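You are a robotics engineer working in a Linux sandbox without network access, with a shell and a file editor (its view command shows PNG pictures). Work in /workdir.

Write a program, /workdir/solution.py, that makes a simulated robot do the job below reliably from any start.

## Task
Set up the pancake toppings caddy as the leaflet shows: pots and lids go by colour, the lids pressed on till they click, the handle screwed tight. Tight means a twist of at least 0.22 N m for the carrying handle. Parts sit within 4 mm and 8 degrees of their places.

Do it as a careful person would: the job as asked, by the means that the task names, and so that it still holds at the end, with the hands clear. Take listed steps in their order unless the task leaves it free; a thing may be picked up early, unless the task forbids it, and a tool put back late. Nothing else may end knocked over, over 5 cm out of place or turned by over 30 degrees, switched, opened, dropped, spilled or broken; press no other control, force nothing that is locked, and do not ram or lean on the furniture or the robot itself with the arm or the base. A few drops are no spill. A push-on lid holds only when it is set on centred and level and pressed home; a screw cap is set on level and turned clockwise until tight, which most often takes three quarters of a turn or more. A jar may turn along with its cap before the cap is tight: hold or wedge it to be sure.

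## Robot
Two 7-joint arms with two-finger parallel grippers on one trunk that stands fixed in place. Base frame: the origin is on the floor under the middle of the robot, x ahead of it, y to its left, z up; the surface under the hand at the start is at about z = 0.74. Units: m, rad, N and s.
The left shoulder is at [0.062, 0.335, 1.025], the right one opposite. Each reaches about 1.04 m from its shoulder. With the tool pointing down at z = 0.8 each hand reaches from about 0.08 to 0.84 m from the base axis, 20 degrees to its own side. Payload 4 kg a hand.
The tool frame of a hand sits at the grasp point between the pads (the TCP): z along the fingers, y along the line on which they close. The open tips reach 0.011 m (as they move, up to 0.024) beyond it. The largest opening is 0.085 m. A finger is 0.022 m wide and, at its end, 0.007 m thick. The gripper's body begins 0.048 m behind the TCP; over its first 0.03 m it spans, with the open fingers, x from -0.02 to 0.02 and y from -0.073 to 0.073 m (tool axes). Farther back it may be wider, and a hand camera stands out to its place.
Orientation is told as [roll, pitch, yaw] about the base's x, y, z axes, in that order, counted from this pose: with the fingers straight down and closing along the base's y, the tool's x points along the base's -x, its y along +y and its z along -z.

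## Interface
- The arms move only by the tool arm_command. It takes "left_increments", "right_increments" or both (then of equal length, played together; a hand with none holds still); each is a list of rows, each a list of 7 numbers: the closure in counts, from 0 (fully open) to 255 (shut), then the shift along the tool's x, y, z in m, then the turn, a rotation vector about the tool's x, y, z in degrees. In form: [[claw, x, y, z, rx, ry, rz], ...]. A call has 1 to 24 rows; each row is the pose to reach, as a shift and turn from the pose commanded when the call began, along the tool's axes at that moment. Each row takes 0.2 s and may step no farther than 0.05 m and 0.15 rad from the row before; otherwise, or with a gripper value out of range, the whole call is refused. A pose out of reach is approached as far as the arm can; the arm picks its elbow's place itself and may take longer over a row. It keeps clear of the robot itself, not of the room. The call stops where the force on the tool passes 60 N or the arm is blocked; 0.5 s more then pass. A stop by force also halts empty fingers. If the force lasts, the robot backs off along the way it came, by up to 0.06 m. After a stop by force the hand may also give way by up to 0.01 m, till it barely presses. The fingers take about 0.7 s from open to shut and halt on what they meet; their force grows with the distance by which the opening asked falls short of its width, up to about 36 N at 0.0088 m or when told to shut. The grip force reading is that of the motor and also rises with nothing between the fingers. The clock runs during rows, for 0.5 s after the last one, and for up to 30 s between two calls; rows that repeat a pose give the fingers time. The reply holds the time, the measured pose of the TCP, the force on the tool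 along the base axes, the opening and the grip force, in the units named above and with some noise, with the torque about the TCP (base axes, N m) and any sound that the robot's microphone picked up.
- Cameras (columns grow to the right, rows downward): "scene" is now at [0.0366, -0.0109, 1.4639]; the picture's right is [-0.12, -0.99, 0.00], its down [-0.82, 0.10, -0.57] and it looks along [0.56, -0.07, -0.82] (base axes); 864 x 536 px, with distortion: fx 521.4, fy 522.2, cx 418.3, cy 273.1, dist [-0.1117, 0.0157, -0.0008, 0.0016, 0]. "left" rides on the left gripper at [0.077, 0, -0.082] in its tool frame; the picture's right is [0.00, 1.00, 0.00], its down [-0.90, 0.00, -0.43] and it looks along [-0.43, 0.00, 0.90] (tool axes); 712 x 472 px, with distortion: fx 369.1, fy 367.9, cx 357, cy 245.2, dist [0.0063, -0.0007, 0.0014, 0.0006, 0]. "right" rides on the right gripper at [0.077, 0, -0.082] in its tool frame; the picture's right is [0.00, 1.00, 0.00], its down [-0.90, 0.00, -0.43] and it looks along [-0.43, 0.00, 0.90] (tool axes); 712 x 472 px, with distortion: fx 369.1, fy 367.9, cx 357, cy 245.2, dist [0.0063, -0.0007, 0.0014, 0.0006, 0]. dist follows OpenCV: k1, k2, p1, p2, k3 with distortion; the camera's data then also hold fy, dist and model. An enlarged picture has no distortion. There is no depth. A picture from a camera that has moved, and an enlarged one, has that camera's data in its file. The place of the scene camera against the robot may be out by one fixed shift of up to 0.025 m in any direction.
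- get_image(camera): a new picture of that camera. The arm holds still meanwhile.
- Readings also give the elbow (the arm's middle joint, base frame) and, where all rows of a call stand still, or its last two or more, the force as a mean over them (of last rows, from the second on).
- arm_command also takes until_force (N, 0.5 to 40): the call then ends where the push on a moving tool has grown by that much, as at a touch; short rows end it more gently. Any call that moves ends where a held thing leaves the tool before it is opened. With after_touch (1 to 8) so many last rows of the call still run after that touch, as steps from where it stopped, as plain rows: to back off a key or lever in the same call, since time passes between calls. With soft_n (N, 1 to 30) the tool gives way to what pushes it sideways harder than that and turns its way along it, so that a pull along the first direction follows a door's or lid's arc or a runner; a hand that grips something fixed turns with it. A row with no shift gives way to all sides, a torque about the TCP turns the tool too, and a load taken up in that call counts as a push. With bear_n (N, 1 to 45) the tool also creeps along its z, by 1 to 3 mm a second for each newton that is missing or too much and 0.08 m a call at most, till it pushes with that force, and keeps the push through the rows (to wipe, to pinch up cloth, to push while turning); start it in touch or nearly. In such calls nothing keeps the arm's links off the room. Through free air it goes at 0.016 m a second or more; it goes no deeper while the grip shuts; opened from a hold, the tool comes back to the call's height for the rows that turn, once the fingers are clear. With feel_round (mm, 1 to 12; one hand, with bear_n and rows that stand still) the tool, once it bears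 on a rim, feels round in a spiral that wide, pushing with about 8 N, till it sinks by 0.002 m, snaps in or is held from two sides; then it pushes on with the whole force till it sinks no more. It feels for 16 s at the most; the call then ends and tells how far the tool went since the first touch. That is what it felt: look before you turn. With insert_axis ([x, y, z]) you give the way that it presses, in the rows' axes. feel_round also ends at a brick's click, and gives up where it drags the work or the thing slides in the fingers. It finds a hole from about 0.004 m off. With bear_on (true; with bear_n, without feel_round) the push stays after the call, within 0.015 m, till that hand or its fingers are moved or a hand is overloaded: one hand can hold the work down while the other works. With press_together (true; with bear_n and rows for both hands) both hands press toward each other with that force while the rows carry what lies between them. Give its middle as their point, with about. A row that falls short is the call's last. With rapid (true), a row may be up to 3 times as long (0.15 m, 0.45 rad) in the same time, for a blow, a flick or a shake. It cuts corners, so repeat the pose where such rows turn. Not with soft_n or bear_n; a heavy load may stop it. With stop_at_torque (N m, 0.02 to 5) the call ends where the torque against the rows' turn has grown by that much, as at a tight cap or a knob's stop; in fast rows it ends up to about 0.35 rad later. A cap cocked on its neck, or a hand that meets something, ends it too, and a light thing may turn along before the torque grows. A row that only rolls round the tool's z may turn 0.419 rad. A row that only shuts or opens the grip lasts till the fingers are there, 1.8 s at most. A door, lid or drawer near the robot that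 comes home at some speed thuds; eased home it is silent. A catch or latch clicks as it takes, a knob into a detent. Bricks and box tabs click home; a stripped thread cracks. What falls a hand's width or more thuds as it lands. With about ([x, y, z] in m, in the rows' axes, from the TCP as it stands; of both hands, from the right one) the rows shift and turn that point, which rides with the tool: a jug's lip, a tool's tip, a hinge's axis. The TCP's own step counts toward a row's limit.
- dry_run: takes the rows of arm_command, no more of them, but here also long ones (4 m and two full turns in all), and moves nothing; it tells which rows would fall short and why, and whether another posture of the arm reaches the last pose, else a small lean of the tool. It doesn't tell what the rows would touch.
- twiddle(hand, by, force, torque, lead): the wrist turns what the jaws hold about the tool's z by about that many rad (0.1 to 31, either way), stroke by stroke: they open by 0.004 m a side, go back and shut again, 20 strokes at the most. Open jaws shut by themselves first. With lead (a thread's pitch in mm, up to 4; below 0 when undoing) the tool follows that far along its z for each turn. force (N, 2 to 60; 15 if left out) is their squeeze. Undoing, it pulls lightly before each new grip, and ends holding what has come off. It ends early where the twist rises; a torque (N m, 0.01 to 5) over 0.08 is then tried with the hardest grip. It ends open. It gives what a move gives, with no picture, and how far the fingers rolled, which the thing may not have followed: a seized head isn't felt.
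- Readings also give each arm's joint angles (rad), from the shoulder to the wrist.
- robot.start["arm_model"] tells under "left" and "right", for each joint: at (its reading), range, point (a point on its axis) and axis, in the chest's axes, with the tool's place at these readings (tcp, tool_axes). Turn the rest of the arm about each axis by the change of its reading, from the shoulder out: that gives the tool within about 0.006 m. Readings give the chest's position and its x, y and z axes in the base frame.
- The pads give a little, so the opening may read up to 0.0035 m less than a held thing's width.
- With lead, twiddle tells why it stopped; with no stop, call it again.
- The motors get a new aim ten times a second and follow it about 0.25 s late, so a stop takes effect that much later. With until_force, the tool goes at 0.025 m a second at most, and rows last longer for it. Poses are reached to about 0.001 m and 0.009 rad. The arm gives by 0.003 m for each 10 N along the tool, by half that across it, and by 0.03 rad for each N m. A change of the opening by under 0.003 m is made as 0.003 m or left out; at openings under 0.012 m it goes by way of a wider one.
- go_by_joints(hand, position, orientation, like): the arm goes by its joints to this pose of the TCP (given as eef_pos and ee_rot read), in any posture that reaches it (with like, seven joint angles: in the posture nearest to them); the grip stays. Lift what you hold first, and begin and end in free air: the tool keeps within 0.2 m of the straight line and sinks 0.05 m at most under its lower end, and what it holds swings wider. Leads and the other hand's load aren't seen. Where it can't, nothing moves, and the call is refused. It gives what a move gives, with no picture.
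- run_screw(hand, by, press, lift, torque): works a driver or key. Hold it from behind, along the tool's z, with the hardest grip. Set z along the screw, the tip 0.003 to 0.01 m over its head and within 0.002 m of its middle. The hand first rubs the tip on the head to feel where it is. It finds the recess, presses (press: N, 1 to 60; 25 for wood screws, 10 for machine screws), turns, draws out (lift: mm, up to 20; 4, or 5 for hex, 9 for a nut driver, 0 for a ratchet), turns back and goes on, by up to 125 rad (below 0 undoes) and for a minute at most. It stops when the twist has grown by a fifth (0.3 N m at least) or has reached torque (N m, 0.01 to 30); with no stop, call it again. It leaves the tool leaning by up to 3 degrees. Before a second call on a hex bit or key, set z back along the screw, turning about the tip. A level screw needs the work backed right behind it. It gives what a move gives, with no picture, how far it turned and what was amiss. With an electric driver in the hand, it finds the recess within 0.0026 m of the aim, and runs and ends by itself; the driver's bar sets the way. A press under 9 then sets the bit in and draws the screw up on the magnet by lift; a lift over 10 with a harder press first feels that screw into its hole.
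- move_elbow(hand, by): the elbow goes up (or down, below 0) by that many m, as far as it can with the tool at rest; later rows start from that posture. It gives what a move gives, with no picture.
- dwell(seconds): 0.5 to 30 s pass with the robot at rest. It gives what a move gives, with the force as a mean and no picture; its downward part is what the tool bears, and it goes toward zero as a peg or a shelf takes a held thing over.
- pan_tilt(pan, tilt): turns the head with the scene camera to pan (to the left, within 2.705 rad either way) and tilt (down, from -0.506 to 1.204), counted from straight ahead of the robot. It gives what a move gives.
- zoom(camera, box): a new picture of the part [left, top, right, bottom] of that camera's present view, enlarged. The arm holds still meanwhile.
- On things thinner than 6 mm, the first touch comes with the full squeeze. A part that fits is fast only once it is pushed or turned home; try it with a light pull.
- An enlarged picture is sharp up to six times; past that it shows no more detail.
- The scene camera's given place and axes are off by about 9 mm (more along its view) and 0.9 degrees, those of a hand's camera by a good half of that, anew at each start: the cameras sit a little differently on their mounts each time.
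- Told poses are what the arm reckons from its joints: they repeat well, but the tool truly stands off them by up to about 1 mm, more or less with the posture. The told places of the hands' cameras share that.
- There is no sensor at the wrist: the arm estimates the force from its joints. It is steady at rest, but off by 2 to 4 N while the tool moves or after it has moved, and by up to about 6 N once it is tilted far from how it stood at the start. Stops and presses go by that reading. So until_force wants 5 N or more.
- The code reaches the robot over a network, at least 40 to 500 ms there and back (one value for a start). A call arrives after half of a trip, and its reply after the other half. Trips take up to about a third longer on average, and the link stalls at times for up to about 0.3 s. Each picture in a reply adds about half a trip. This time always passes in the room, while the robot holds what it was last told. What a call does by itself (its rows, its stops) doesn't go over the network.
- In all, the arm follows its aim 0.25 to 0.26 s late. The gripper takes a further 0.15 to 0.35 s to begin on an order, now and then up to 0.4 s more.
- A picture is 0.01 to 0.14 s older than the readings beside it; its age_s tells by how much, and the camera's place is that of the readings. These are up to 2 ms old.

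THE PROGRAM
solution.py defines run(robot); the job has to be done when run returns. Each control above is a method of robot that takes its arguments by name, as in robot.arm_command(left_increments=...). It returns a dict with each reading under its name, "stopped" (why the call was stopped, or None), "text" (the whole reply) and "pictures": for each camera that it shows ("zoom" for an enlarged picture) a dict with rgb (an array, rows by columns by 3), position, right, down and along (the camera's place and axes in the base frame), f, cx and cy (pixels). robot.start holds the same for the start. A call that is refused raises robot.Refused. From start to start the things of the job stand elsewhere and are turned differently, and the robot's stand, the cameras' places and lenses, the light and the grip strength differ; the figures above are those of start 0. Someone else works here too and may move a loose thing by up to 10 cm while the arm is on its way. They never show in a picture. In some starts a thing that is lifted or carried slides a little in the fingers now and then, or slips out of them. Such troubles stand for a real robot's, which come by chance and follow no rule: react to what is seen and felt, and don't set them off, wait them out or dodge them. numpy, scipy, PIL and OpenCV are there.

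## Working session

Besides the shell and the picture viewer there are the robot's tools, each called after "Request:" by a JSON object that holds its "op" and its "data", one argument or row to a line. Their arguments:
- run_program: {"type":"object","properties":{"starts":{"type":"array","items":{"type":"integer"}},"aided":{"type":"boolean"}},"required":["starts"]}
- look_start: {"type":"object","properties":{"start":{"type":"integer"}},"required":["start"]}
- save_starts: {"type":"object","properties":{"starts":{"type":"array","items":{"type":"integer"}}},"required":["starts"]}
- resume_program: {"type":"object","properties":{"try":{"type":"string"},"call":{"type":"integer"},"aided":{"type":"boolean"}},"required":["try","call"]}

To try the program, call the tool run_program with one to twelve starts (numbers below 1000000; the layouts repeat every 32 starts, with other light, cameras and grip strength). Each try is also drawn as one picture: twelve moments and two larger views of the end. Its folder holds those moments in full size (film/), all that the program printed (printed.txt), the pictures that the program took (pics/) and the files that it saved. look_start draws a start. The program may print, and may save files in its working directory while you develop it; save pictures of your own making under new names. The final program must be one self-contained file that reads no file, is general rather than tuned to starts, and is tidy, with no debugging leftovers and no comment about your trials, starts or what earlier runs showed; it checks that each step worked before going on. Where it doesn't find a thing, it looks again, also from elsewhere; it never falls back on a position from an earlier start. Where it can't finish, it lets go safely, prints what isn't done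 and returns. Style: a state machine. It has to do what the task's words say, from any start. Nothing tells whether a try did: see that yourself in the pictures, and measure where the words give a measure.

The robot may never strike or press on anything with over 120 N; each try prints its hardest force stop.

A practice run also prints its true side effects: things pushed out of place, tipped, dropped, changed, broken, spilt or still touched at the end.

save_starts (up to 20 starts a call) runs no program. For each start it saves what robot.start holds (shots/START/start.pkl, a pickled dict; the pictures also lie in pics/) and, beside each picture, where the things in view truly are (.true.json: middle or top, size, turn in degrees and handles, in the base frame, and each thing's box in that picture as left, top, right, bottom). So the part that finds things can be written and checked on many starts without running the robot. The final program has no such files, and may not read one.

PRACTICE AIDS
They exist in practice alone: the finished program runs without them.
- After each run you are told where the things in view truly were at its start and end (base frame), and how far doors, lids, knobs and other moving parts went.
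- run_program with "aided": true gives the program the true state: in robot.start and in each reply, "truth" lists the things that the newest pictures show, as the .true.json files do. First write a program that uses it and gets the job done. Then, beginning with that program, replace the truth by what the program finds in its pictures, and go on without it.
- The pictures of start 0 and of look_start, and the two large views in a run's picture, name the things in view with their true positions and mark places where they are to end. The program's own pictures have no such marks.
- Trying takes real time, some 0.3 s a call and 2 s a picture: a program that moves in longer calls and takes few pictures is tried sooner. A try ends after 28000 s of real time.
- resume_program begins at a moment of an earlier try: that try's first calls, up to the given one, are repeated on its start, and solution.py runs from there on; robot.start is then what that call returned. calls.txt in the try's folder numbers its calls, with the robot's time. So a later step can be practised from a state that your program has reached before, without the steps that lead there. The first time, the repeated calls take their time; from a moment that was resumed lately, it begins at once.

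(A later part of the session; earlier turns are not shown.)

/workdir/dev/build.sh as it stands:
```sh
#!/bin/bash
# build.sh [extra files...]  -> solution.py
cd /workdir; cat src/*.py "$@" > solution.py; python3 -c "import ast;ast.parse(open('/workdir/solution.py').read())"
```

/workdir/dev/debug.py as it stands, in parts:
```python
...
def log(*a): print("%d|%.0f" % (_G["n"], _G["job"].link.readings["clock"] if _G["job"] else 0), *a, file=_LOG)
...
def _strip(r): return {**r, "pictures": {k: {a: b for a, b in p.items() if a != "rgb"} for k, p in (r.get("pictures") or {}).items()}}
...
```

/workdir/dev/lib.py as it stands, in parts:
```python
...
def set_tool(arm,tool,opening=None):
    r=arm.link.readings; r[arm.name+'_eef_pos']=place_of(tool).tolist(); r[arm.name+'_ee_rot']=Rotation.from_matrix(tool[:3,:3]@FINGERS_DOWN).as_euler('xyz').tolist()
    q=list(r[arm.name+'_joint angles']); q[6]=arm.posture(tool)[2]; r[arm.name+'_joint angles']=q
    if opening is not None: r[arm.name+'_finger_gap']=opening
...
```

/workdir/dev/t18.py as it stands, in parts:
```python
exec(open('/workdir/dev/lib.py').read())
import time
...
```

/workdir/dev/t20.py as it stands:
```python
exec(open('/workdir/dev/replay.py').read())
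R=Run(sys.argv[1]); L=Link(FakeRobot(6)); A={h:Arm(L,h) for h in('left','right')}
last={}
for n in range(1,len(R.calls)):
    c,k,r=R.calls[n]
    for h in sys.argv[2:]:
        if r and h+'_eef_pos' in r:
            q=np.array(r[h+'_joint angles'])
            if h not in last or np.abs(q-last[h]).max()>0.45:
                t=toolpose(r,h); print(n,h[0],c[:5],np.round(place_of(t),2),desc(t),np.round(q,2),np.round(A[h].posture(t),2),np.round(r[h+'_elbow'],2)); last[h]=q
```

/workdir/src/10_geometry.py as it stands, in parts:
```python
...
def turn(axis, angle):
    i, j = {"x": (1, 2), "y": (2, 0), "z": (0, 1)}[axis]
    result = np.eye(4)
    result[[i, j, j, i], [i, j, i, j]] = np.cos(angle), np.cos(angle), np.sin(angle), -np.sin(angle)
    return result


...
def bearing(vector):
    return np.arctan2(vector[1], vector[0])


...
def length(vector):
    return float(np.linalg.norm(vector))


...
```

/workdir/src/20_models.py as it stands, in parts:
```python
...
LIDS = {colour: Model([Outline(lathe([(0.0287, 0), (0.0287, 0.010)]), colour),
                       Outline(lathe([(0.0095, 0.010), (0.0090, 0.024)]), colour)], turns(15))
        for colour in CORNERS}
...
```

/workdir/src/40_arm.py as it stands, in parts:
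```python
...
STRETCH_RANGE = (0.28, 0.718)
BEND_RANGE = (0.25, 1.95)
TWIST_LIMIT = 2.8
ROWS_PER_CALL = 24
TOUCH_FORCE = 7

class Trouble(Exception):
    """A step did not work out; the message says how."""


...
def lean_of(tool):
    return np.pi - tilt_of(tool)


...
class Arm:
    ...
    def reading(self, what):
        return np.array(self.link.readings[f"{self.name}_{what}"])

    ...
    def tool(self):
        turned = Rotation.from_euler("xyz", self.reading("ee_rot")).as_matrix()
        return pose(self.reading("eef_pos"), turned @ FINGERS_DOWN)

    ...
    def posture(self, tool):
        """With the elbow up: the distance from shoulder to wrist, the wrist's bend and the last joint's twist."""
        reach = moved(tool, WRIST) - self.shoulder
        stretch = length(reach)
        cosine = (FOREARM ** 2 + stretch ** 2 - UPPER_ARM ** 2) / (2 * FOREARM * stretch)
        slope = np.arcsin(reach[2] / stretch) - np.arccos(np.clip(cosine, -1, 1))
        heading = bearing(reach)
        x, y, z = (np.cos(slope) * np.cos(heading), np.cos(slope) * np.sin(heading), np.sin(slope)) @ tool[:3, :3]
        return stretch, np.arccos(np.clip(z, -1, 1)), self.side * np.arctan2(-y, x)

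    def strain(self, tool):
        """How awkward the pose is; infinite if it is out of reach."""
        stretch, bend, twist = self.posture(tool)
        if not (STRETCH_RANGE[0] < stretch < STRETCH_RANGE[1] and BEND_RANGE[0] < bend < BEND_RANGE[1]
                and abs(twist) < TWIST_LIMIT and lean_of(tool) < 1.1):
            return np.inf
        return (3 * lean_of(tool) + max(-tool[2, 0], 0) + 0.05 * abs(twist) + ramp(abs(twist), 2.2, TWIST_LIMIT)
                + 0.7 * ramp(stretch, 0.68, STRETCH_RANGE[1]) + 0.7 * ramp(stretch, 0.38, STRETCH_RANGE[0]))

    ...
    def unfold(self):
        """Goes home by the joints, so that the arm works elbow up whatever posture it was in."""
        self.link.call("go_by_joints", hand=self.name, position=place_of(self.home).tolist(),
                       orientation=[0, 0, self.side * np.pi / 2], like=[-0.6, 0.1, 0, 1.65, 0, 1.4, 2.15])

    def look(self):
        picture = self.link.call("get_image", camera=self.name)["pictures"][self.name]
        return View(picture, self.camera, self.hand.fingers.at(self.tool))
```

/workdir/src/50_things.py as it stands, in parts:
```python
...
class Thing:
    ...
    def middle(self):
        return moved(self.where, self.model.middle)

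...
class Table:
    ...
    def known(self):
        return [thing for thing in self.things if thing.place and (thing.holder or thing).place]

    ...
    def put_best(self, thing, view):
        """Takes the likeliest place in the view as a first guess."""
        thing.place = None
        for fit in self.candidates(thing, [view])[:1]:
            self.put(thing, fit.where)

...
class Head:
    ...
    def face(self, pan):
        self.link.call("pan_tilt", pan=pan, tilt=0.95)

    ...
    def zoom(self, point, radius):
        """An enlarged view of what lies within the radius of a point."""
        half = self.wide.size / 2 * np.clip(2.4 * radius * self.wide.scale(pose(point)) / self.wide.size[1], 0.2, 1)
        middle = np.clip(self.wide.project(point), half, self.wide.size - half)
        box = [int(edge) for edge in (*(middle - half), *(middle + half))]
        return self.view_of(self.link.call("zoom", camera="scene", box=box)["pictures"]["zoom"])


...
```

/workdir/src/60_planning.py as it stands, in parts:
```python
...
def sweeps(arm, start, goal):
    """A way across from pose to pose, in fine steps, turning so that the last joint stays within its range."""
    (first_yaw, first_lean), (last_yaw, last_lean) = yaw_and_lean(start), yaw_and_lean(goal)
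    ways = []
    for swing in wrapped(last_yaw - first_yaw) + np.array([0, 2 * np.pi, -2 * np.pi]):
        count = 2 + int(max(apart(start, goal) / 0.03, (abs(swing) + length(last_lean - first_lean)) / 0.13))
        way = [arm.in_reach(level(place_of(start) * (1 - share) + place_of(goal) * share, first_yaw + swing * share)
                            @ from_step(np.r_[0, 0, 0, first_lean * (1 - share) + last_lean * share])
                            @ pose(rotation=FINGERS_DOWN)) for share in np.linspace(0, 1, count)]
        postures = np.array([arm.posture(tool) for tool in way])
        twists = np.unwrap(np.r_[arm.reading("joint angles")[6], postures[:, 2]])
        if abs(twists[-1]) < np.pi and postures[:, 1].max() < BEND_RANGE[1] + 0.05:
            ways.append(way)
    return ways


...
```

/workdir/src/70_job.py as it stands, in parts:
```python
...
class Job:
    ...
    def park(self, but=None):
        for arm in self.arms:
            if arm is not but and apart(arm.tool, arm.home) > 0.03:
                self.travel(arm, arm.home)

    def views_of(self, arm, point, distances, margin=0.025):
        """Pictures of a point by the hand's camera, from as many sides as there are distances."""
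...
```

View /tmp/a.png

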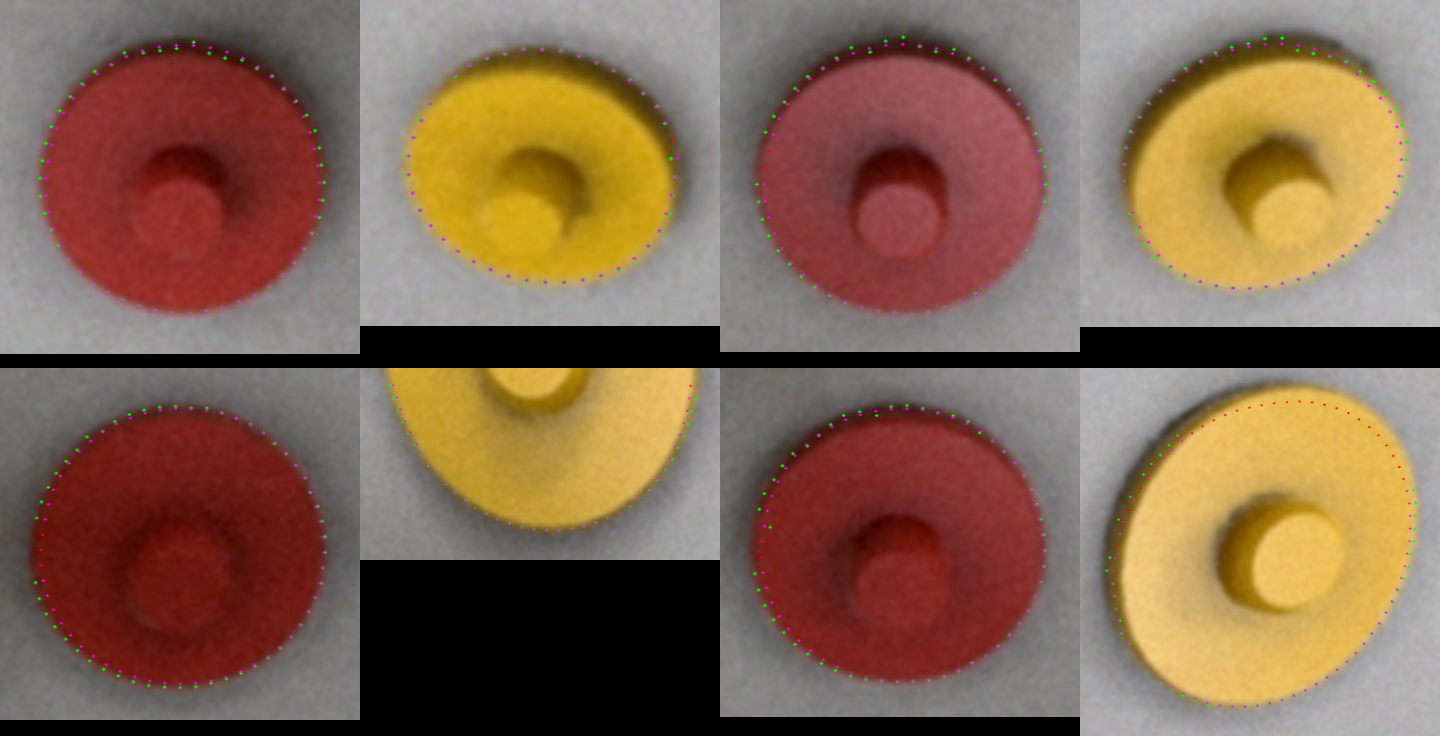

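```bash
cd /workdir && python3 - <<'E'
import re
p='src/40_arm.py'; s=open(p).read()
s=s.replace('''BEND_RANGE = (0.25, 1.95)
TWIST_LIMIT = 2.8
''','''BEND_RANGE = (0.3, 1.95)
ROLL_LIMIT = 1.3
TWIST_LIMIT = 2.8
''')
s=s.replace('''class Trouble(Exception):''','''# The distance from shoulder to wrist, and the wrist's three joint angles.
Posture = namedtuple("Posture", "stretch roll bend twist")


class Trouble(Exception):''')
s=s.replace('''        """With the elbow up: the distance from shoulder to wrist, the wrist's bend and the last joint's twist."""
''','''        """The posture in which the arm reaches the pose with its elbow up."""
''')
s=s.replace('''        heading = bearing(reach)
        x, y, z = (np.cos(slope) * np.cos(heading), np.cos(slope) * np.sin(heading), np.sin(slope)) @ tool[:3, :3]
        return stretch, np.arccos(np.clip(z, -1, 1)), self.side * np.arctan2(-y, x)
''','''        along, aside, up = (turn("y", slope) @ turn("z", -bearing(reach)) @ tool)[:3, :3]
        return Posture(stretch, np.arctan2(aside[2], -up[2]), np.arccos(np.clip(along[2], -1, 1)),
                       self.side * np.arctan2(-along[1], along[0]))
''')
s=s.replace('''        stretch, bend, twist = self.posture(tool)
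        if not (STRETCH_RANGE[0] < stretch < STRETCH_RANGE[1] and BEND_RANGE[0] < bend < BEND_RANGE[1]
                and abs(twist) < TWIST_LIMIT and lean_of(tool) < 1.1):''','''        stretch, roll, bend, twist = self.posture(tool)
        if not (STRETCH_RANGE[0] < stretch < STRETCH_RANGE[1] and BEND_RANGE[0] < bend < BEND_RANGE[1]
                and abs(roll) < ROLL_LIMIT and abs(twist) < TWIST_LIMIT and lean_of(tool) < 1.1):''')
open(p,'w').write(s)
p='src/60_planning.py'; s=open(p).read()
s=s.replace('''        postures = np.array([arm.posture(tool) for tool in way])
        twists = np.unwrap(np.r_[arm.reading("joint angles")[6], postures[:, 2]])
        if abs(twists[-1]) < np.pi and postures[:, 1].max() < BEND_RANGE[1] + 0.05:''','''        _, rolls, bends, twists = np.transpose([arm.posture(tool) for tool in way])
        twists = np.unwrap(np.r_[arm.reading("joint angles")[6], twists])
        if abs(twists[-1]) < np.pi and bends.max() < BEND_RANGE[1] + 0.05 and abs(rolls).max() < ROLL_LIMIT + 0.25:''')
s=s.replace("arm.posture(tool)[2]","arm.posture(tool).twist")
open(p,'w').write(s)
p='dev/lib.py'; s=open(p).read(); s=s.replace("arm.posture(tool)[2]","arm.posture(tool).twist"); open(p,'w').write(s)
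E
python3 dev/t20.py 012_start6 right | tail -32 | cut -c1-170; python3 dev/t18.py 0 3 5 6 7 8 9 11 | tr '|' '\n' | grep -E "^[0-9]|hdle|!!"
```

```text
1 r go_by [ 0.46 -0.29  1.02] y0/l0 [-0.77  0.7  -1.51  1.63  0.7   1.48  2.35] [0.5  0.   1.24 3.04] [ 0.24 -0.52  1.35]
2 r go_by [ 0.34 -0.52  1.08] y-90/l0 [-0.66  0.07 -0.07  1.68  0.01  1.4   2.16] [ 0.5  -0.    1.39  2.15] [ 0.08 -0.35  1.45]
18 r arm_c [ 0.52 -0.16  0.99] y-40/l3 [ 0.12  0.5  -0.4   1.44  0.25  1.23  1.89] [ 0.56 -0.05  1.21  2.05] [ 0.26 -0.31  1.4 ]
20 r arm_c [ 0.61 -0.18  0.97] y-160/l3 [ 0.3   0.71  0.09  1.07 -0.05  1.42  0.12] [ 0.64 -0.    1.42  0.08] [ 0.32 -0.25  1.34]
22 r arm_c [ 0.56 -0.23  0.94] y80/l3 [ 0.51  0.58  0.58  1.49 -0.39  1.16 -1.6 ] [ 0.55  0.06  1.11 -1.89] [ 0.27 -0.22  1.37]
24 r arm_c [ 0.59 -0.22  0.94] y140/l3 [ 0.35  0.66  0.31  1.27 -0.24  1.27 -0.72] [ 0.6   0.04  1.26 -0.87] [ 0.31 -0.25  1.36]
26 r arm_c [ 0.57 -0.18  0.91] y-100/l3 [ 0.23  0.66 -0.16  1.37  0.16  1.15  0.97] [ 0.58 -0.05  1.15  1.05] [ 0.31 -0.28  1.36]
28 r arm_c [ 0.55 -0.18  0.91] y-60/l3 [ 0.12  0.62 -0.34  1.47  0.28  1.08  1.56] [ 0.55 -0.06  1.06  1.73] [ 0.3  -0.31  1.37]
30 r arm_c [ 0.34 -0.52  1.08] y-90/l0 [-0.67  0.08 -0.07  1.67  0.    1.4   2.16] [0.5  0.   1.4  2.15] [ 0.08 -0.35  1.44]
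74 r arm_c [ 0.53 -0.03  0.94] y-20/l3 [ 0.32  0.72 -0.52  1.26  0.4   1.24  1.94] [ 0.6  -0.04  1.2   2.19] [ 0.32 -0.25  1.34]
76 r arm_c [ 0.57 -0.03  0.94] y-160/l3 [ 0.54  0.79  0.03  1.01 -0.03  1.39 -0.17] [ 0.65  0.01  1.4  -0.19] [ 0.32 -0.18  1.32]
78 r arm_c [ 0.73 -0.12  0.84] y-90/l15 [ 0.09  1.15 -0.36  0.67  0.07  1.28  1.32] [0.7  0.27 1.31 1.44] [ 0.44 -0.3   1.2 ]
90 r arm_c [ 0.61 -0.07  0.8 ] y-81/l15 [ 0.11  0.96 -0.41  1.26  0.09  0.91  1.32] [0.6  0.32 0.94 1.59] [ 0.4  -0.3   1.27]
106 r arm_c [ 0.34 -0.52  1.08] y-90/l0 [-0.81  0.08 -0.23  1.67  0.02  1.4   2.15] [ 0.5  -0.    1.39  2.15] [ 0.08 -0.36  1.44]
138 r arm_c [0.58 0.09 0.87] y-131/l16 [ 0.54  0.82 -0.23  1.26  0.17  0.81  0.09] [0.6  0.07 0.81 0.24] [ 0.33 -0.18  1.31]
139 r arm_c [0.62 0.22 0.83] y-140/l20 [ 0.74  1.13 -0.12  0.73  0.16  0.94 -0.15] [ 0.69 -0.03  0.96 -0.1 ] [ 0.34 -0.08  1.2 ]
155 r arm_c [0.54 0.18 0.89] y122/l18 [ 0.68  1.07 -0.02  0.62 -0.29  1.39 -1.66] [ 0.71  0.3   1.42 -1.67] [ 0.35 -0.1   1.23]
156 r arm_c [0.47 0.15 0.82] y46/l53 [ 0.41  1.   -0.76  2.04 -0.58 -0.9  -2.25] [ 0.4  -2.93  0.64  0.11] [ 0.39 -0.2   1.25]
167 r arm_c [ 0.36 -0.44  1.06] y-74/l6 [-0.67  0.   -0.39  1.83 -3.05 -1.25 -1.03] [ 0.45 -0.09  1.25  2.09] [ 0.06 -0.33  1.45]
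168 r arm_c [ 0.34 -0.52  1.08] y-90/l0 [-1.22  0.11 -0.7   1.66 -3.06 -1.4  -1.06] [ 0.5  -0.01  1.4   2.15] [ 0.07 -0.37  1.44]
196 r arm_c [ 0.5  -0.39  0.96] y80/l0 [-0.85  0.73 -1.24  1.62 -2.44 -1.31  0.89] [ 0.51  0.    1.09 -1.62] [ 0.23 -0.54  1.34]
197 r arm_c [ 0.62 -0.29  0.86] y-148/l0 [-0.47  1.21 -1.42  1.29 -1.96 -1.54  2.91] [0.59 0.   1.07 0.49] [ 0.4  -0.52  1.18]
209 r arm_c [ 0.61 -0.06  0.86] y-169/l0 [ 0.01  1.21 -1.32  1.09 -2.   -1.52  2.28] [ 0.63  0.    1.17 -0.27] [ 0.45 -0.34  1.18]
237 r arm_c [0.6  0.01 0.86] y-142/l2 [ 0.21  1.26 -1.34  0.88 -1.96 -1.62  2.75] [ 0.67 -0.    1.31  0.1 ] [ 0.45 -0.26  1.16]
261 r arm_c [ 0.51 -0.08  0.86] y-155/l0 [-0.12  1.13 -1.39  1.53 -2.02 -1.42  2.25] [ 0.53 -0.    0.93 -0.07] [ 0.44 -0.39  1.21]
273 r arm_c [ 0.74 -0.29  0.86] y-170/l0 [-0.2   1.29 -1.29  0.64 -1.97 -1.63  2.91] [0.7  0.01 1.42 0.12] [ 0.45 -0.42  1.15]
285 r arm_c [ 0.74 -0.29  0.96] y-166/l0 [-0.09  1.29 -1.88  0.4  -1.4  -1.95  3.07] [ 0.72 -0.    1.69  0.18] [ 0.46 -0.38  1.15]
287 r arm_c [ 0.49 -0.01  0.86] y159/l0 [ 0.06  1.23 -1.49  1.39 -1.92 -1.56  1.33] [ 0.57  0.    1.01 -1.02] [ 0.46 -0.32  1.17]
299 r arm_c [ 0.44 -0.29  0.85] y-178/l0 [-0.7   1.29 -1.7   1.99 -1.89 -1.57  1.87] [ 0.4   0.01  0.67 -0.06] [ 0.36 -0.6   1.15]
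311 r arm_c [0.59 0.01 0.87] y-142/l1 [ 0.17  1.32 -1.56  0.96 -1.77 -1.7   2.66] [ 0.65 -0.    1.25  0.09] [ 0.46 -0.27  1.13]
327 r arm_c [ 0.44 -0.31  1.02] y-111/l0 [-0.64  1.21 -2.15  1.7  -2.06 -2.05  3.06] [ 0.49 -0.    1.22  1.14] [ 0.37 -0.57  1.18]
0 3.1s iack:L2.7 y88/l15>y90/l15 
 hdle:L17.2 y177/l22>y-120/l20 
 hdle:R9.2 y-120/l27>y-15/l55 
 hdle:R0.0 y-135/l0>y-150/l0 
3 2.8s iack:L1.3 y90/l0>y168/l0 
 hdle:R9.4 y-159/l42>y-105/l42 
 hdle:R0.0 y-135/l0>y-147/l0 
5 2.5s iack:L2.6 y90/l15>y94/l15 
 hdle:R11.2 y-32/l41>y-180/l42 
 hdle:L0.0 y165/l0>y139/l0 
6 2.4s iack:L1.0 y90/l0>y99/l0 
 hdle:R9.1 y-137/l26>y-45/l55 
 hdle:L0.0 y120/l0>y144/l0 
7 2.6s iack:L2.7 y93/l0>y116/l0 
 hdle:L14.4 y164/l0>y120/l0 
 hdle:L8.9 y-60/l27>y75/l55 
 hdle:L0.0 y150/l0>y131/l0 
8 2.8s iack:L2.6 y95/l15>y94/l15 
 hdle:L14.9 y-168/l17>y-180/l18 
 hdle:R9.0 y-180/l27>y165/l55 
 hdle:L0.0 y165/l0>y139/l0 
9 2.7s iack:L1.0 y90/l0>y174/l0 
 hdle:L16.8 y-50/l18>y120/l18 
 hdle:R8.9 y-60/l27>y-180/l55 
 hdle:L0.0 y-180/l0>y144/l0 
11 2.6s iack:L1.1 y78/l0>y108/l0 
 hdle:L9.1 y44/l26>y75/l55 
 hdle:R0.0 y-180/l0>y-147/l0 
```

```bash
cd /workdir && cat > dev/gather.py <<'E'

def run(robot):
    pickle.dump(_strip(robot.start), _REC)
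    job = Job(robot); _G["job"] = job; table = job.table
    for arm in job.arms: arm.unfold()
    job.head.face(0); wide = job.head.look()
    for thing in table.search_order: table.put_best(thing, wide)
    lids = [p for p in table.known() if p.model in LIDS.values()]
    lid = min(lids, key=lambda part: length(part.middle[:2] - (0.52, -0.2)))
    L, R = job.arms
    for name, arm, thing, ds in (("Ldeck", L, table.deck, (0.34, 0.32, 0.29, 0.29, 0.26, 0.26)), ("Lcool", L, table.cooler, (0.26, 0.24, 0.22)),
                                 ("Rdeck", R, table.deck, (0.34, 0.32, 0.29, 0.29, 0.26, 0.26)), ("Rcool", R, table.cooler, (0.26, 0.24, 0.22)),
                                 ("Rlids", R, lid, (0.34, 0.32, 0.29, 0.29, 0.26, 0.26))):
        a = _G["n"]
        try: job.views_of(arm, thing.middle, ds, margin=0.05)
        except Trouble as e: log("TROUBLE", e)
        log("SET", name, a, _G["n"] + 1)
    job.park(); a = _G["n"]; job.head.look()
    for thing in table.search_order:
        if thing.place: job.head.zoom(thing.middle, thing.model.radius + 0.04)
    log("SET", "head", a + 1, _G["n"] + 1)
E
dev/build.sh dev/debug.py dev/gather.py
```

```text
(no output)
```

Request:
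{"op": "run_program", "data": {
  "starts": [1,3,4,9,10,14,15,5],
  "aided": true
}}

```text
start 1: the program ran to its end; ended at 146 s after 77 calls; force stops 0; side effects: none; picture: runs/013_start1/film.png
truly, at the start (base frame, m): marble cooler middle [0.49, 0.01, 0.783], turned 69.0 degrees; ice pack middle [0.735, 0.08, 0.748], turned 0.0 degrees; ice pack middle [0.687, -0.074, 0.748], turned 170.0 degrees; sour cream pot middle [0.769, -0.29, 0.766], turned -69.0 degrees; apple sauce pot middle [0.549, -0.192, 0.766], turned -146.0 degrees; chives pot middle [0.698, -0.203, 0.766], turned -78.0 degrees; cranberry pot middle [0.647, -0.308, 0.766], turned -57.0 degrees; caddy deck middle [0.489, 0.353, 0.754], turned -174.0 degrees; topping spoon middle [0.73, 0.443, 0.809], turned -81.0 degrees; topping spoon middle [0.737, 0.394, 0.809], turned -81.0 degrees; topping spoon middle [0.745, 0.344, 0.809], turned -81.0 degrees; topping spoon middle [0.752, 0.295, 0.809], turned -81.0 degrees; blue pot lid middle [0.774, -0.427, 0.752], turned -23.0 degrees; yellow pot lid middle [0.468, -0.341, 0.752], turned 170.0 degrees; green pot lid middle [0.496, -0.468, 0.752], turned -141.0 degrees; red pot lid middle [0.453, -0.198, 0.752], turned -100.0 degrees
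truly, at the end (base frame, m): marble cooler middle [0.49, 0.01, 0.783], turned 69.0 degrees; ice pack middle [0.735, 0.08, 0.748], turned 0.0 degrees; ice pack middle [0.687, -0.074, 0.748], turned 170.0 degrees; sour cream pot middle [0.769, -0.29, 0.766], turned -69.0 degrees; apple sauce pot middle [0.549, -0.192, 0.766], turned -146.0 degrees; chives pot middle [0.698, -0.203, 0.766], turned -78.0 degrees; cranberry pot middle [0.647, -0.308, 0.766], turned -57.0 degrees; caddy deck middle [0.489, 0.353, 0.754], turned -174.0 degrees; topping spoon middle [0.73, 0.443, 0.809], turned -81.0 degrees; topping spoon middle [0.737, 0.394, 0.809], turned -81.0 degrees; topping spoon middle [0.745, 0.344, 0.809], turned -81.0 degrees; topping spoon middle [0.752, 0.295, 0.809], turned -81.0 degrees; blue pot lid middle [0.774, -0.427, 0.752], turned -23.0 degrees; yellow pot lid middle [0.468, -0.341, 0.752], turned 170.0 degrees; green pot lid middle [0.496, -0.468, 0.752], turned -141.0 degrees; red pot lid middle [0.453, -0.198, 0.752], turned -100.0 degrees

start 3: the program ran to its end; ended at 159 s after 75 calls; force stops 0; side effects: none; picture: runs/013_start3/film.png
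truly, at the start (base frame, m): marble cooler middle [0.582, -0.031, 0.783], turned -102.0 degrees; ice pack middle [0.735, 0.087, 0.748], turned 0.0 degrees; ice pack middle [0.735, -0.08, 0.748], turned 0.0 degrees; sour cream pot middle [0.708, -0.293, 0.766], turned 16.0 degrees; apple sauce pot middle [0.54, -0.21, 0.766], turned -98.0 degrees; chives pot middle [0.701, -0.216, 0.766], turned -88.0 degrees; cranberry pot middle [0.619, -0.304, 0.766], turned -74.0 degrees; caddy deck middle [0.466, 0.266, 0.754], turned 18.0 degrees; topping spoon middle [0.745, 0.436, 0.809], turned -87.0 degrees; topping spoon middle [0.747, 0.386, 0.809], turned -87.0 degrees; topping spoon middle [0.75, 0.336, 0.809], turned -87.0 degrees; topping spoon middle [0.752, 0.286, 0.809], turned -87.0 degrees; blue pot lid middle [0.892, -0.339, 0.752], turned -65.0 degrees; yellow pot lid middle [0.528, -0.299, 0.752], turned -50.0 degrees; green pot lid middle [0.694, -0.45, 0.752], turned -75.0 degrees; red pot lid middle [0.331, -0.202, 0.752], turned -127.0 degrees
truly, at the end (base frame, m): marble cooler middle [0.582, -0.031, 0.783], turned -102.0 degrees; ice pack middle [0.735, 0.087, 0.748], turned 0.0 degrees; ice pack middle [0.735, -0.08, 0.748], turned 0.0 degrees; sour cream pot middle [0.708, -0.293, 0.766], turned 16.0 degrees; apple sauce pot middle [0.54, -0.21, 0.766], turned -98.0 degrees; chives pot middle [0.701, -0.216, 0.766], turned -88.0 degrees; cranberry pot middle [0.619, -0.304, 0.766], turned -74.0 degrees; caddy deck middle [0.466, 0.266, 0.754], turned 18.0 degrees; topping spoon middle [0.745, 0.436, 0.809], turned -87.0 degrees; topping spoon middle [0.747, 0.386, 0.809], turned -87.0 degrees; topping spoon middle [0.75, 0.336, 0.809],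 turned -87.0 degrees; topping spoon middle [0.752, 0.286, 0.809], turned -87.0 degrees; blue pot lid middle [0.892, -0.339, 0.752], turned -65.0 degrees; yellow pot lid middle [0.528, -0.299, 0.752], turned -50.0 degrees; green pot lid middle [0.694, -0.45, 0.752], turned -75.0 degrees; red pot lid middle [0.331, -0.202, 0.752], turned -127.0 degrees

start 4: the program ran to its end; ended at 134 s after 73 calls; force stops 0; side effects: none; picture: runs/013_start4/film.png
truly, at the start (base frame, m): marble cooler middle [0.384, -0.169, 0.783], turned 49.0 degrees; ice pack middle [0.69, -0.061, 0.748], turned 86.0 degrees; ice pack middle [0.696, -0.195, 0.748], turned 67.0 degrees; sour cream pot middle [0.774, -0.392, 0.766], turned -93.0 degrees; apple sauce pot middle [0.605, -0.306, 0.766], turned 68.0 degrees; chives pot middle [0.689, -0.366, 0.766], turned -77.0 degrees; cranberry pot middle [0.61, -0.398, 0.766], turned -91.0 degrees; caddy deck middle [0.479, 0.152, 0.754], turned 38.0 degrees; topping spoon middle [0.729, 0.304, 0.809], turned -92.0 degrees; topping spoon middle [0.727, 0.254, 0.809], turned -92.0 degrees; topping spoon middle [0.726, 0.204, 0.809], turned -92.0 degrees; topping spoon middle [0.724, 0.154, 0.809], turned -92.0 degrees; blue pot lid middle [0.798, -0.53, 0.752], turned 98.0 degrees; yellow pot lid middle [0.522, -0.464, 0.752], turned 86.0 degrees; green pot lid middle [0.533, -0.568, 0.752], turned -13.0 degrees; red pot lid middle [0.413, -0.402, 0.752], turned -149.0 degrees
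truly, at the end (base frame, m): marble cooler middle [0.384, -0.169, 0.783], turned 49.0 degrees; ice pack middle [0.69, -0.061, 0.748], turned 86.0 degrees; ice pack middle [0.696, -0.195, 0.748], turned 67.0 degrees; sour cream pot middle [0.774, -0.392, 0.766], turned -93.0 degrees; apple sauce pot middle [0.605, -0.306, 0.766], turned 68.0 degrees; chives pot middle [0.689, -0.366, 0.766], turned -77.0 degrees; cranberry pot middle [0.61, -0.398, 0.766], turned -91.0 degrees; caddy deck middle [0.479, 0.152, 0.754], turned 38.0 degrees; topping spoon middle [0.729, 0.304, 0.809], turned -92.0 degrees; topping spoon middle [0.727, 0.254, 0.809], turned -92.0 degrees; topping spoon middle [0.726, 0.204, 0.809], turned -92.0 degrees; topping spoon middle [0.724, 0.154, 0.809], turned -92.0 degrees; blue pot lid middle [0.798, -0.53, 0.752], turned 98.0 degrees; yellow pot lid middle [0.522, -0.464, 0.752], turned 86.0 degrees; green pot lid middle [0.533, -0.568, 0.752], turned -13.0 degrees; red pot lid middle [0.413, -0.402, 0.752], turned -149.0 degrees

start 9: the program ran to its end; ended at 132 s after 68 calls; force stops 0; side effects: none; picture: runs/013_start9/film.png
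truly, at the start (base frame, m): marble cooler middle [0.587, 0.028, 0.783], turned -96.0 degrees; ice pack middle [0.74, 0.183, 0.748], turned 0.0 degrees; ice pack middle [0.741, -0.014, 0.748], turned -2.0 degrees; sour cream pot middle [0.848, -0.233, 0.766], turned -37.0 degrees; apple sauce pot middle [0.626, -0.171, 0.766], turned -101.0 degrees; chives pot middle [0.703, -0.154, 0.766], turned -80.0 degrees; cranberry pot middle [0.683, -0.292, 0.766], turned 33.0 degrees; caddy deck middle [0.472, 0.365, 0.754], turned 26.0 degrees; topping spoon middle [0.667, 0.398, 0.809], turned -93.0 degrees; topping spoon middle [0.664, 0.348, 0.809], turned -93.0 degrees; topping spoon middle [0.661, 0.298, 0.809], turned -93.0 degrees; topping spoon middle [0.658, 0.248, 0.809], turned -93.0 degrees; blue pot lid middle [0.769, -0.395, 0.752], turned 90.0 degrees; yellow pot lid middle [0.43, -0.215, 0.752], turned -95.0 degrees; green pot lid middle [0.492, -0.344, 0.752], turned 36.0 degrees; red pot lid middle [0.535, -0.15, 0.752], turned -110.0 degrees
truly, at the end (base frame, m): marble cooler middle [0.587, 0.028, 0.783], turned -96.0 degrees; ice pack middle [0.74, 0.183, 0.748], turned 0.0 degrees; ice pack middle [0.741, -0.014, 0.748], turned -2.0 degrees; sour cream pot middle [0.848, -0.233, 0.766], turned -37.0 degrees; apple sauce pot middle [0.626, -0.171, 0.766], turned -101.0 degrees; chives pot middle [0.703, -0.154, 0.766], turned -80.0 degrees; cranberry pot middle [0.683, -0.292, 0.766], turned 33.0 degrees; caddy deck middle [0.472, 0.365, 0.754], turned 26.0 degrees; topping spoon middle [0.667, 0.398, 0.809], turned -93.0 degrees; topping spoon middle [0.664, 0.348, 0.809], turned -93.0 degrees; topping spoon middle [0.661, 0.298, 0.809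], turned -93.0 degrees; topping spoon middle [0.658, 0.248, 0.809], turned -93.0 degrees; blue pot lid middle [0.769, -0.395, 0.752], turned 90.0 degrees; yellow pot lid middle [0.43, -0.215, 0.752], turned -95.0 degrees; green pot lid middle [0.492, -0.344, 0.752], turned 36.0 degrees; red pot lid middle [0.535, -0.15, 0.752], turned -110.0 degrees

start 10: the program ran to its end; ended at 129 s after 66 calls; force stops 0; side effects: none; picture: runs/013_start10/film.png
truly, at the start (base frame, m): marble cooler middle [0.537, 0.06, 0.783], turned 175.0 degrees; ice pack middle [0.718, 0.183, 0.748], turned 13.0 degrees; ice pack middle [0.744, 0.019, 0.748], turned 3.0 degrees; sour cream pot middle [0.746, -0.262, 0.766], turned 82.0 degrees; apple sauce pot middle [0.556, -0.118, 0.766], turned -99.0 degrees; chives pot middle [0.686, -0.097, 0.766], turned 110.0 degrees; cranberry pot middle [0.685, -0.182, 0.766], turned 162.0 degrees; caddy deck middle [0.425, 0.379, 0.754], turned 69.0 degrees; topping spoon middle [0.694, 0.531, 0.809], turned -79.0 degrees; topping spoon middle [0.704, 0.482, 0.809], turned -79.0 degrees; topping spoon middle [0.714, 0.433, 0.809], turned -79.0 degrees; topping spoon middle [0.723, 0.384, 0.809], turned -79.0 degrees; blue pot lid middle [0.793, -0.371, 0.752], turned 122.0 degrees; yellow pot lid middle [0.355, -0.152, 0.752], turned -127.0 degrees; green pot lid middle [0.562, -0.275, 0.752], turned 76.0 degrees; red pot lid middle [0.449, -0.138, 0.752], turned 165.0 degrees
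truly, at the end (base frame, m): marble cooler middle [0.537, 0.06, 0.783], turned 175.0 degrees; ice pack middle [0.718, 0.183, 0.748], turned 13.0 degrees; ice pack middle [0.744, 0.019, 0.748], turned 3.0 degrees; sour cream pot middle [0.746, -0.262, 0.766], turned 82.0 degrees; apple sauce pot middle [0.556, -0.118, 0.766], turned -99.0 degrees; chives pot middle [0.686, -0.097, 0.766], turned 110.0 degrees; cranberry pot middle [0.685, -0.182, 0.766], turned 162.0 degrees; caddy deck middle [0.425, 0.379, 0.754], turned 69.0 degrees; topping spoon middle [0.694, 0.531, 0.809], turned -79.0 degrees; topping spoon middle [0.704, 0.482, 0.809], turned -79.0 degrees; topping spoon middle [0.714, 0.433, 0.809], turned -79.0 degrees; topping spoon middle [0.723, 0.384, 0.809], turned -79.0 degrees; blue pot lid middle [0.793, -0.371, 0.752], turned 122.0 degrees; yellow pot lid middle [0.355, -0.152, 0.752], turned -127.0 degrees; green pot lid middle [0.562, -0.275, 0.752], turned 76.0 degrees; red pot lid middle [0.449, -0.138, 0.752], turned 165.0 degrees

start 14: the program ran to its end; ended at 150 s after 74 calls; force stops 0; side effects: none; picture: runs/013_start14/film.png
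truly, at the start (base frame, m): marble cooler middle [0.555, -0.077, 0.783], turned 90.0 degrees; ice pack middle [0.898, 0.244, 0.748], turned -19.0 degrees; ice pack middle [0.726, -0.069, 0.748], turned -4.0 degrees; sour cream pot middle [0.855, -0.397, 0.766], turned 89.0 degrees; apple sauce pot middle [0.613, -0.264, 0.766], turned -76.0 degrees; chives pot middle [0.73, -0.256, 0.766], turned -107.0 degrees; cranberry pot middle [0.596, -0.38, 0.766], turned -87.0 degrees; caddy deck middle [0.456, 0.26, 0.754], turned 80.0 degrees; topping spoon middle [0.713, 0.363, 0.809], turned -92.0 degrees; topping spoon middle [0.711, 0.313, 0.809], turned -92.0 degrees; topping spoon middle [0.71, 0.263, 0.809], turned -92.0 degrees; topping spoon middle [0.708, 0.213, 0.809], turned -92.0 degrees; blue pot lid middle [0.709, -0.474, 0.752], turned 165.0 degrees; yellow pot lid middle [0.421, -0.249, 0.752], turned -80.0 degrees; green pot lid middle [0.523, -0.462, 0.752], turned -100.0 degrees; red pot lid middle [0.526, -0.257, 0.752], turned -91.0 degrees
truly, at the end (base frame, m): marble cooler middle [0.555, -0.077, 0.783], turned 90.0 degrees; ice pack middle [0.898, 0.244, 0.748], turned -19.0 degrees; ice pack middle [0.726, -0.069, 0.748], turned -4.0 degrees; sour cream pot middle [0.855, -0.397, 0.766], turned 89.0 degrees; apple sauce pot middle [0.613, -0.264, 0.766], turned -76.0 degrees; chives pot middle [0.73, -0.256, 0.766], turned -107.0 degrees; cranberry pot middle [0.596, -0.38, 0.766], turned -87.0 degrees; caddy deck middle [0.456, 0.26, 0.754], turned 80.0 degrees; topping spoon middle [0.713, 0.363, 0.809], turned -92.0 degrees; topping spoon middle [0.711, 0.313, 0.809], turned -92.0 degrees; topping spoon middle [0.71, 0.263, 0.809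], turned -92.0 degrees; topping spoon middle [0.708, 0.213, 0.809], turned -92.0 degrees; blue pot lid middle [0.709, -0.474, 0.752], turned 165.0 degrees; yellow pot lid middle [0.421, -0.249, 0.752], turned -80.0 degrees; green pot lid middle [0.523, -0.462, 0.752], turned -100.0 degrees; red pot lid middle [0.526, -0.257, 0.752], turned -91.0 degrees

start 15: the program ran to its end; ended at 122 s after 65 calls; force stops 0; side effects: none; picture: runs/013_start15/film.png
truly, at the start (base frame, m): marble cooler middle [0.571, -0.047, 0.783], turned 90.0 degrees; ice pack middle [0.549, 0.181, 0.748], turned 82.0 degrees; ice pack middle [0.725, 0.04, 0.748], turned 9.0 degrees; sour cream pot middle [0.785, -0.305, 0.766], turned -80.0 degrees; apple sauce pot middle [0.607, -0.215, 0.766], turned -82.0 degrees; chives pot middle [0.717, -0.199, 0.766], turned -58.0 degrees; cranberry pot middle [0.663, -0.321, 0.766], turned -148.0 degrees; caddy deck middle [0.493, 0.338, 0.754], turned 10.0 degrees; topping spoon middle [0.702, 0.442, 0.809], turned -91.0 degrees; topping spoon middle [0.702, 0.392, 0.809], turned -91.0 degrees; topping spoon middle [0.701, 0.342, 0.809], turned -91.0 degrees; topping spoon middle [0.701, 0.292, 0.809], turned -91.0 degrees; blue pot lid middle [0.761, -0.438, 0.752], turned 165.0 degrees; yellow pot lid middle [0.465, -0.339, 0.752], turned -160.0 degrees; green pot lid middle [0.581, -0.42, 0.752], turned -93.0 degrees; red pot lid middle [0.5, -0.245, 0.752], turned -101.0 degrees
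truly, at the end (base frame, m): marble cooler middle [0.571, -0.047, 0.783], turned 90.0 degrees; ice pack middle [0.549, 0.181, 0.748], turned 82.0 degrees; ice pack middle [0.725, 0.04, 0.748], turned 9.0 degrees; sour cream pot middle [0.785, -0.305, 0.766], turned -80.0 degrees; apple sauce pot middle [0.607, -0.215, 0.766], turned -82.0 degrees; chives pot middle [0.717, -0.199, 0.766], turned -58.0 degrees; cranberry pot middle [0.663, -0.321, 0.766], turned -148.0 degrees; caddy deck middle [0.493, 0.338, 0.754], turned 10.0 degrees; topping spoon middle [0.702, 0.442, 0.809], turned -91.0 degrees; topping spoon middle [0.702, 0.392, 0.809], turned -91.0 degrees; topping spoon middle [0.701, 0.342, 0.809], turned -91.0 degrees; topping spoon middle [0.701, 0.292, 0.809], turned -91.0 degrees; blue pot lid middle [0.761, -0.438, 0.752], turned 165.0 degrees; yellow pot lid middle [0.465, -0.339, 0.752], turned -160.0 degrees; green pot lid middle [0.581, -0.42, 0.752], turned -93.0 degrees; red pot lid middle [0.5, -0.245, 0.752], turned -101.0 degrees

start 5: the program ran to its end; ended at 148 s after 75 calls; force stops 0; side effects: none; picture: runs/013_start5/film.png
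truly, at the start (base frame, m): marble cooler middle [0.53, -0.109, 0.783], turned 4.0 degrees; ice pack middle [0.735, 0.03, 0.748], turned 0.0 degrees; ice pack middle [0.719, -0.152, 0.748], turned 177.0 degrees; sour cream pot middle [0.801, -0.377, 0.766], turned 112.0 degrees; apple sauce pot middle [0.613, -0.259, 0.766], turned -85.0 degrees; chives pot middle [0.694, -0.307, 0.766], turned -78.0 degrees; cranberry pot middle [0.615, -0.367, 0.766], turned -88.0 degrees; caddy deck middle [0.408, 0.212, 0.754], turned -139.0 degrees; topping spoon middle [0.696, 0.372, 0.809], turned -83.0 degrees; topping spoon middle [0.703, 0.323, 0.809], turned -83.0 degrees; topping spoon middle [0.709, 0.273, 0.809], turned -83.0 degrees; topping spoon middle [0.715, 0.224, 0.809], turned -83.0 degrees; blue pot lid middle [0.759, -0.528, 0.752], turned 174.0 degrees; yellow pot lid middle [0.534, -0.342, 0.752], turned -100.0 degrees; green pot lid middle [0.62, -0.463, 0.752], turned 119.0 degrees; red pot lid middle [0.526, -0.256, 0.752], turned -91.0 degrees
truly, at the end (base frame, m): marble cooler middle [0.53, -0.109, 0.783], turned 4.0 degrees; ice pack middle [0.735, 0.03, 0.748], turned 0.0 degrees; ice pack middle [0.719, -0.152, 0.748], turned 177.0 degrees; sour cream pot middle [0.801, -0.377, 0.766], turned 112.0 degrees; apple sauce pot middle [0.613, -0.259, 0.766], turned -85.0 degrees; chives pot middle [0.694, -0.307, 0.766], turned -78.0 degrees; cranberry pot middle [0.615, -0.367, 0.766], turned -88.0 degrees; caddy deck middle [0.408, 0.212, 0.754], turned -139.0 degrees; topping spoon middle [0.696, 0.372, 0.809], turned -83.0 degrees; topping spoon middle [0.703, 0.323, 0.809], turned -83.0 degrees; topping spoon middle [0.709, 0.273,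 0.809], turned -83.0 degrees; topping spoon middle [0.715, 0.224, 0.809], turned -83.0 degrees; blue pot lid middle [0.759, -0.528, 0.752], turned 174.0 degrees; yellow pot lid middle [0.534, -0.342, 0.752], turned -100.0 degrees; green pot lid middle [0.62, -0.463, 0.752], turned 119.0 degrees; red pot lid middle [0.526, -0.256, 0.752], turned -91.0 degrees
```

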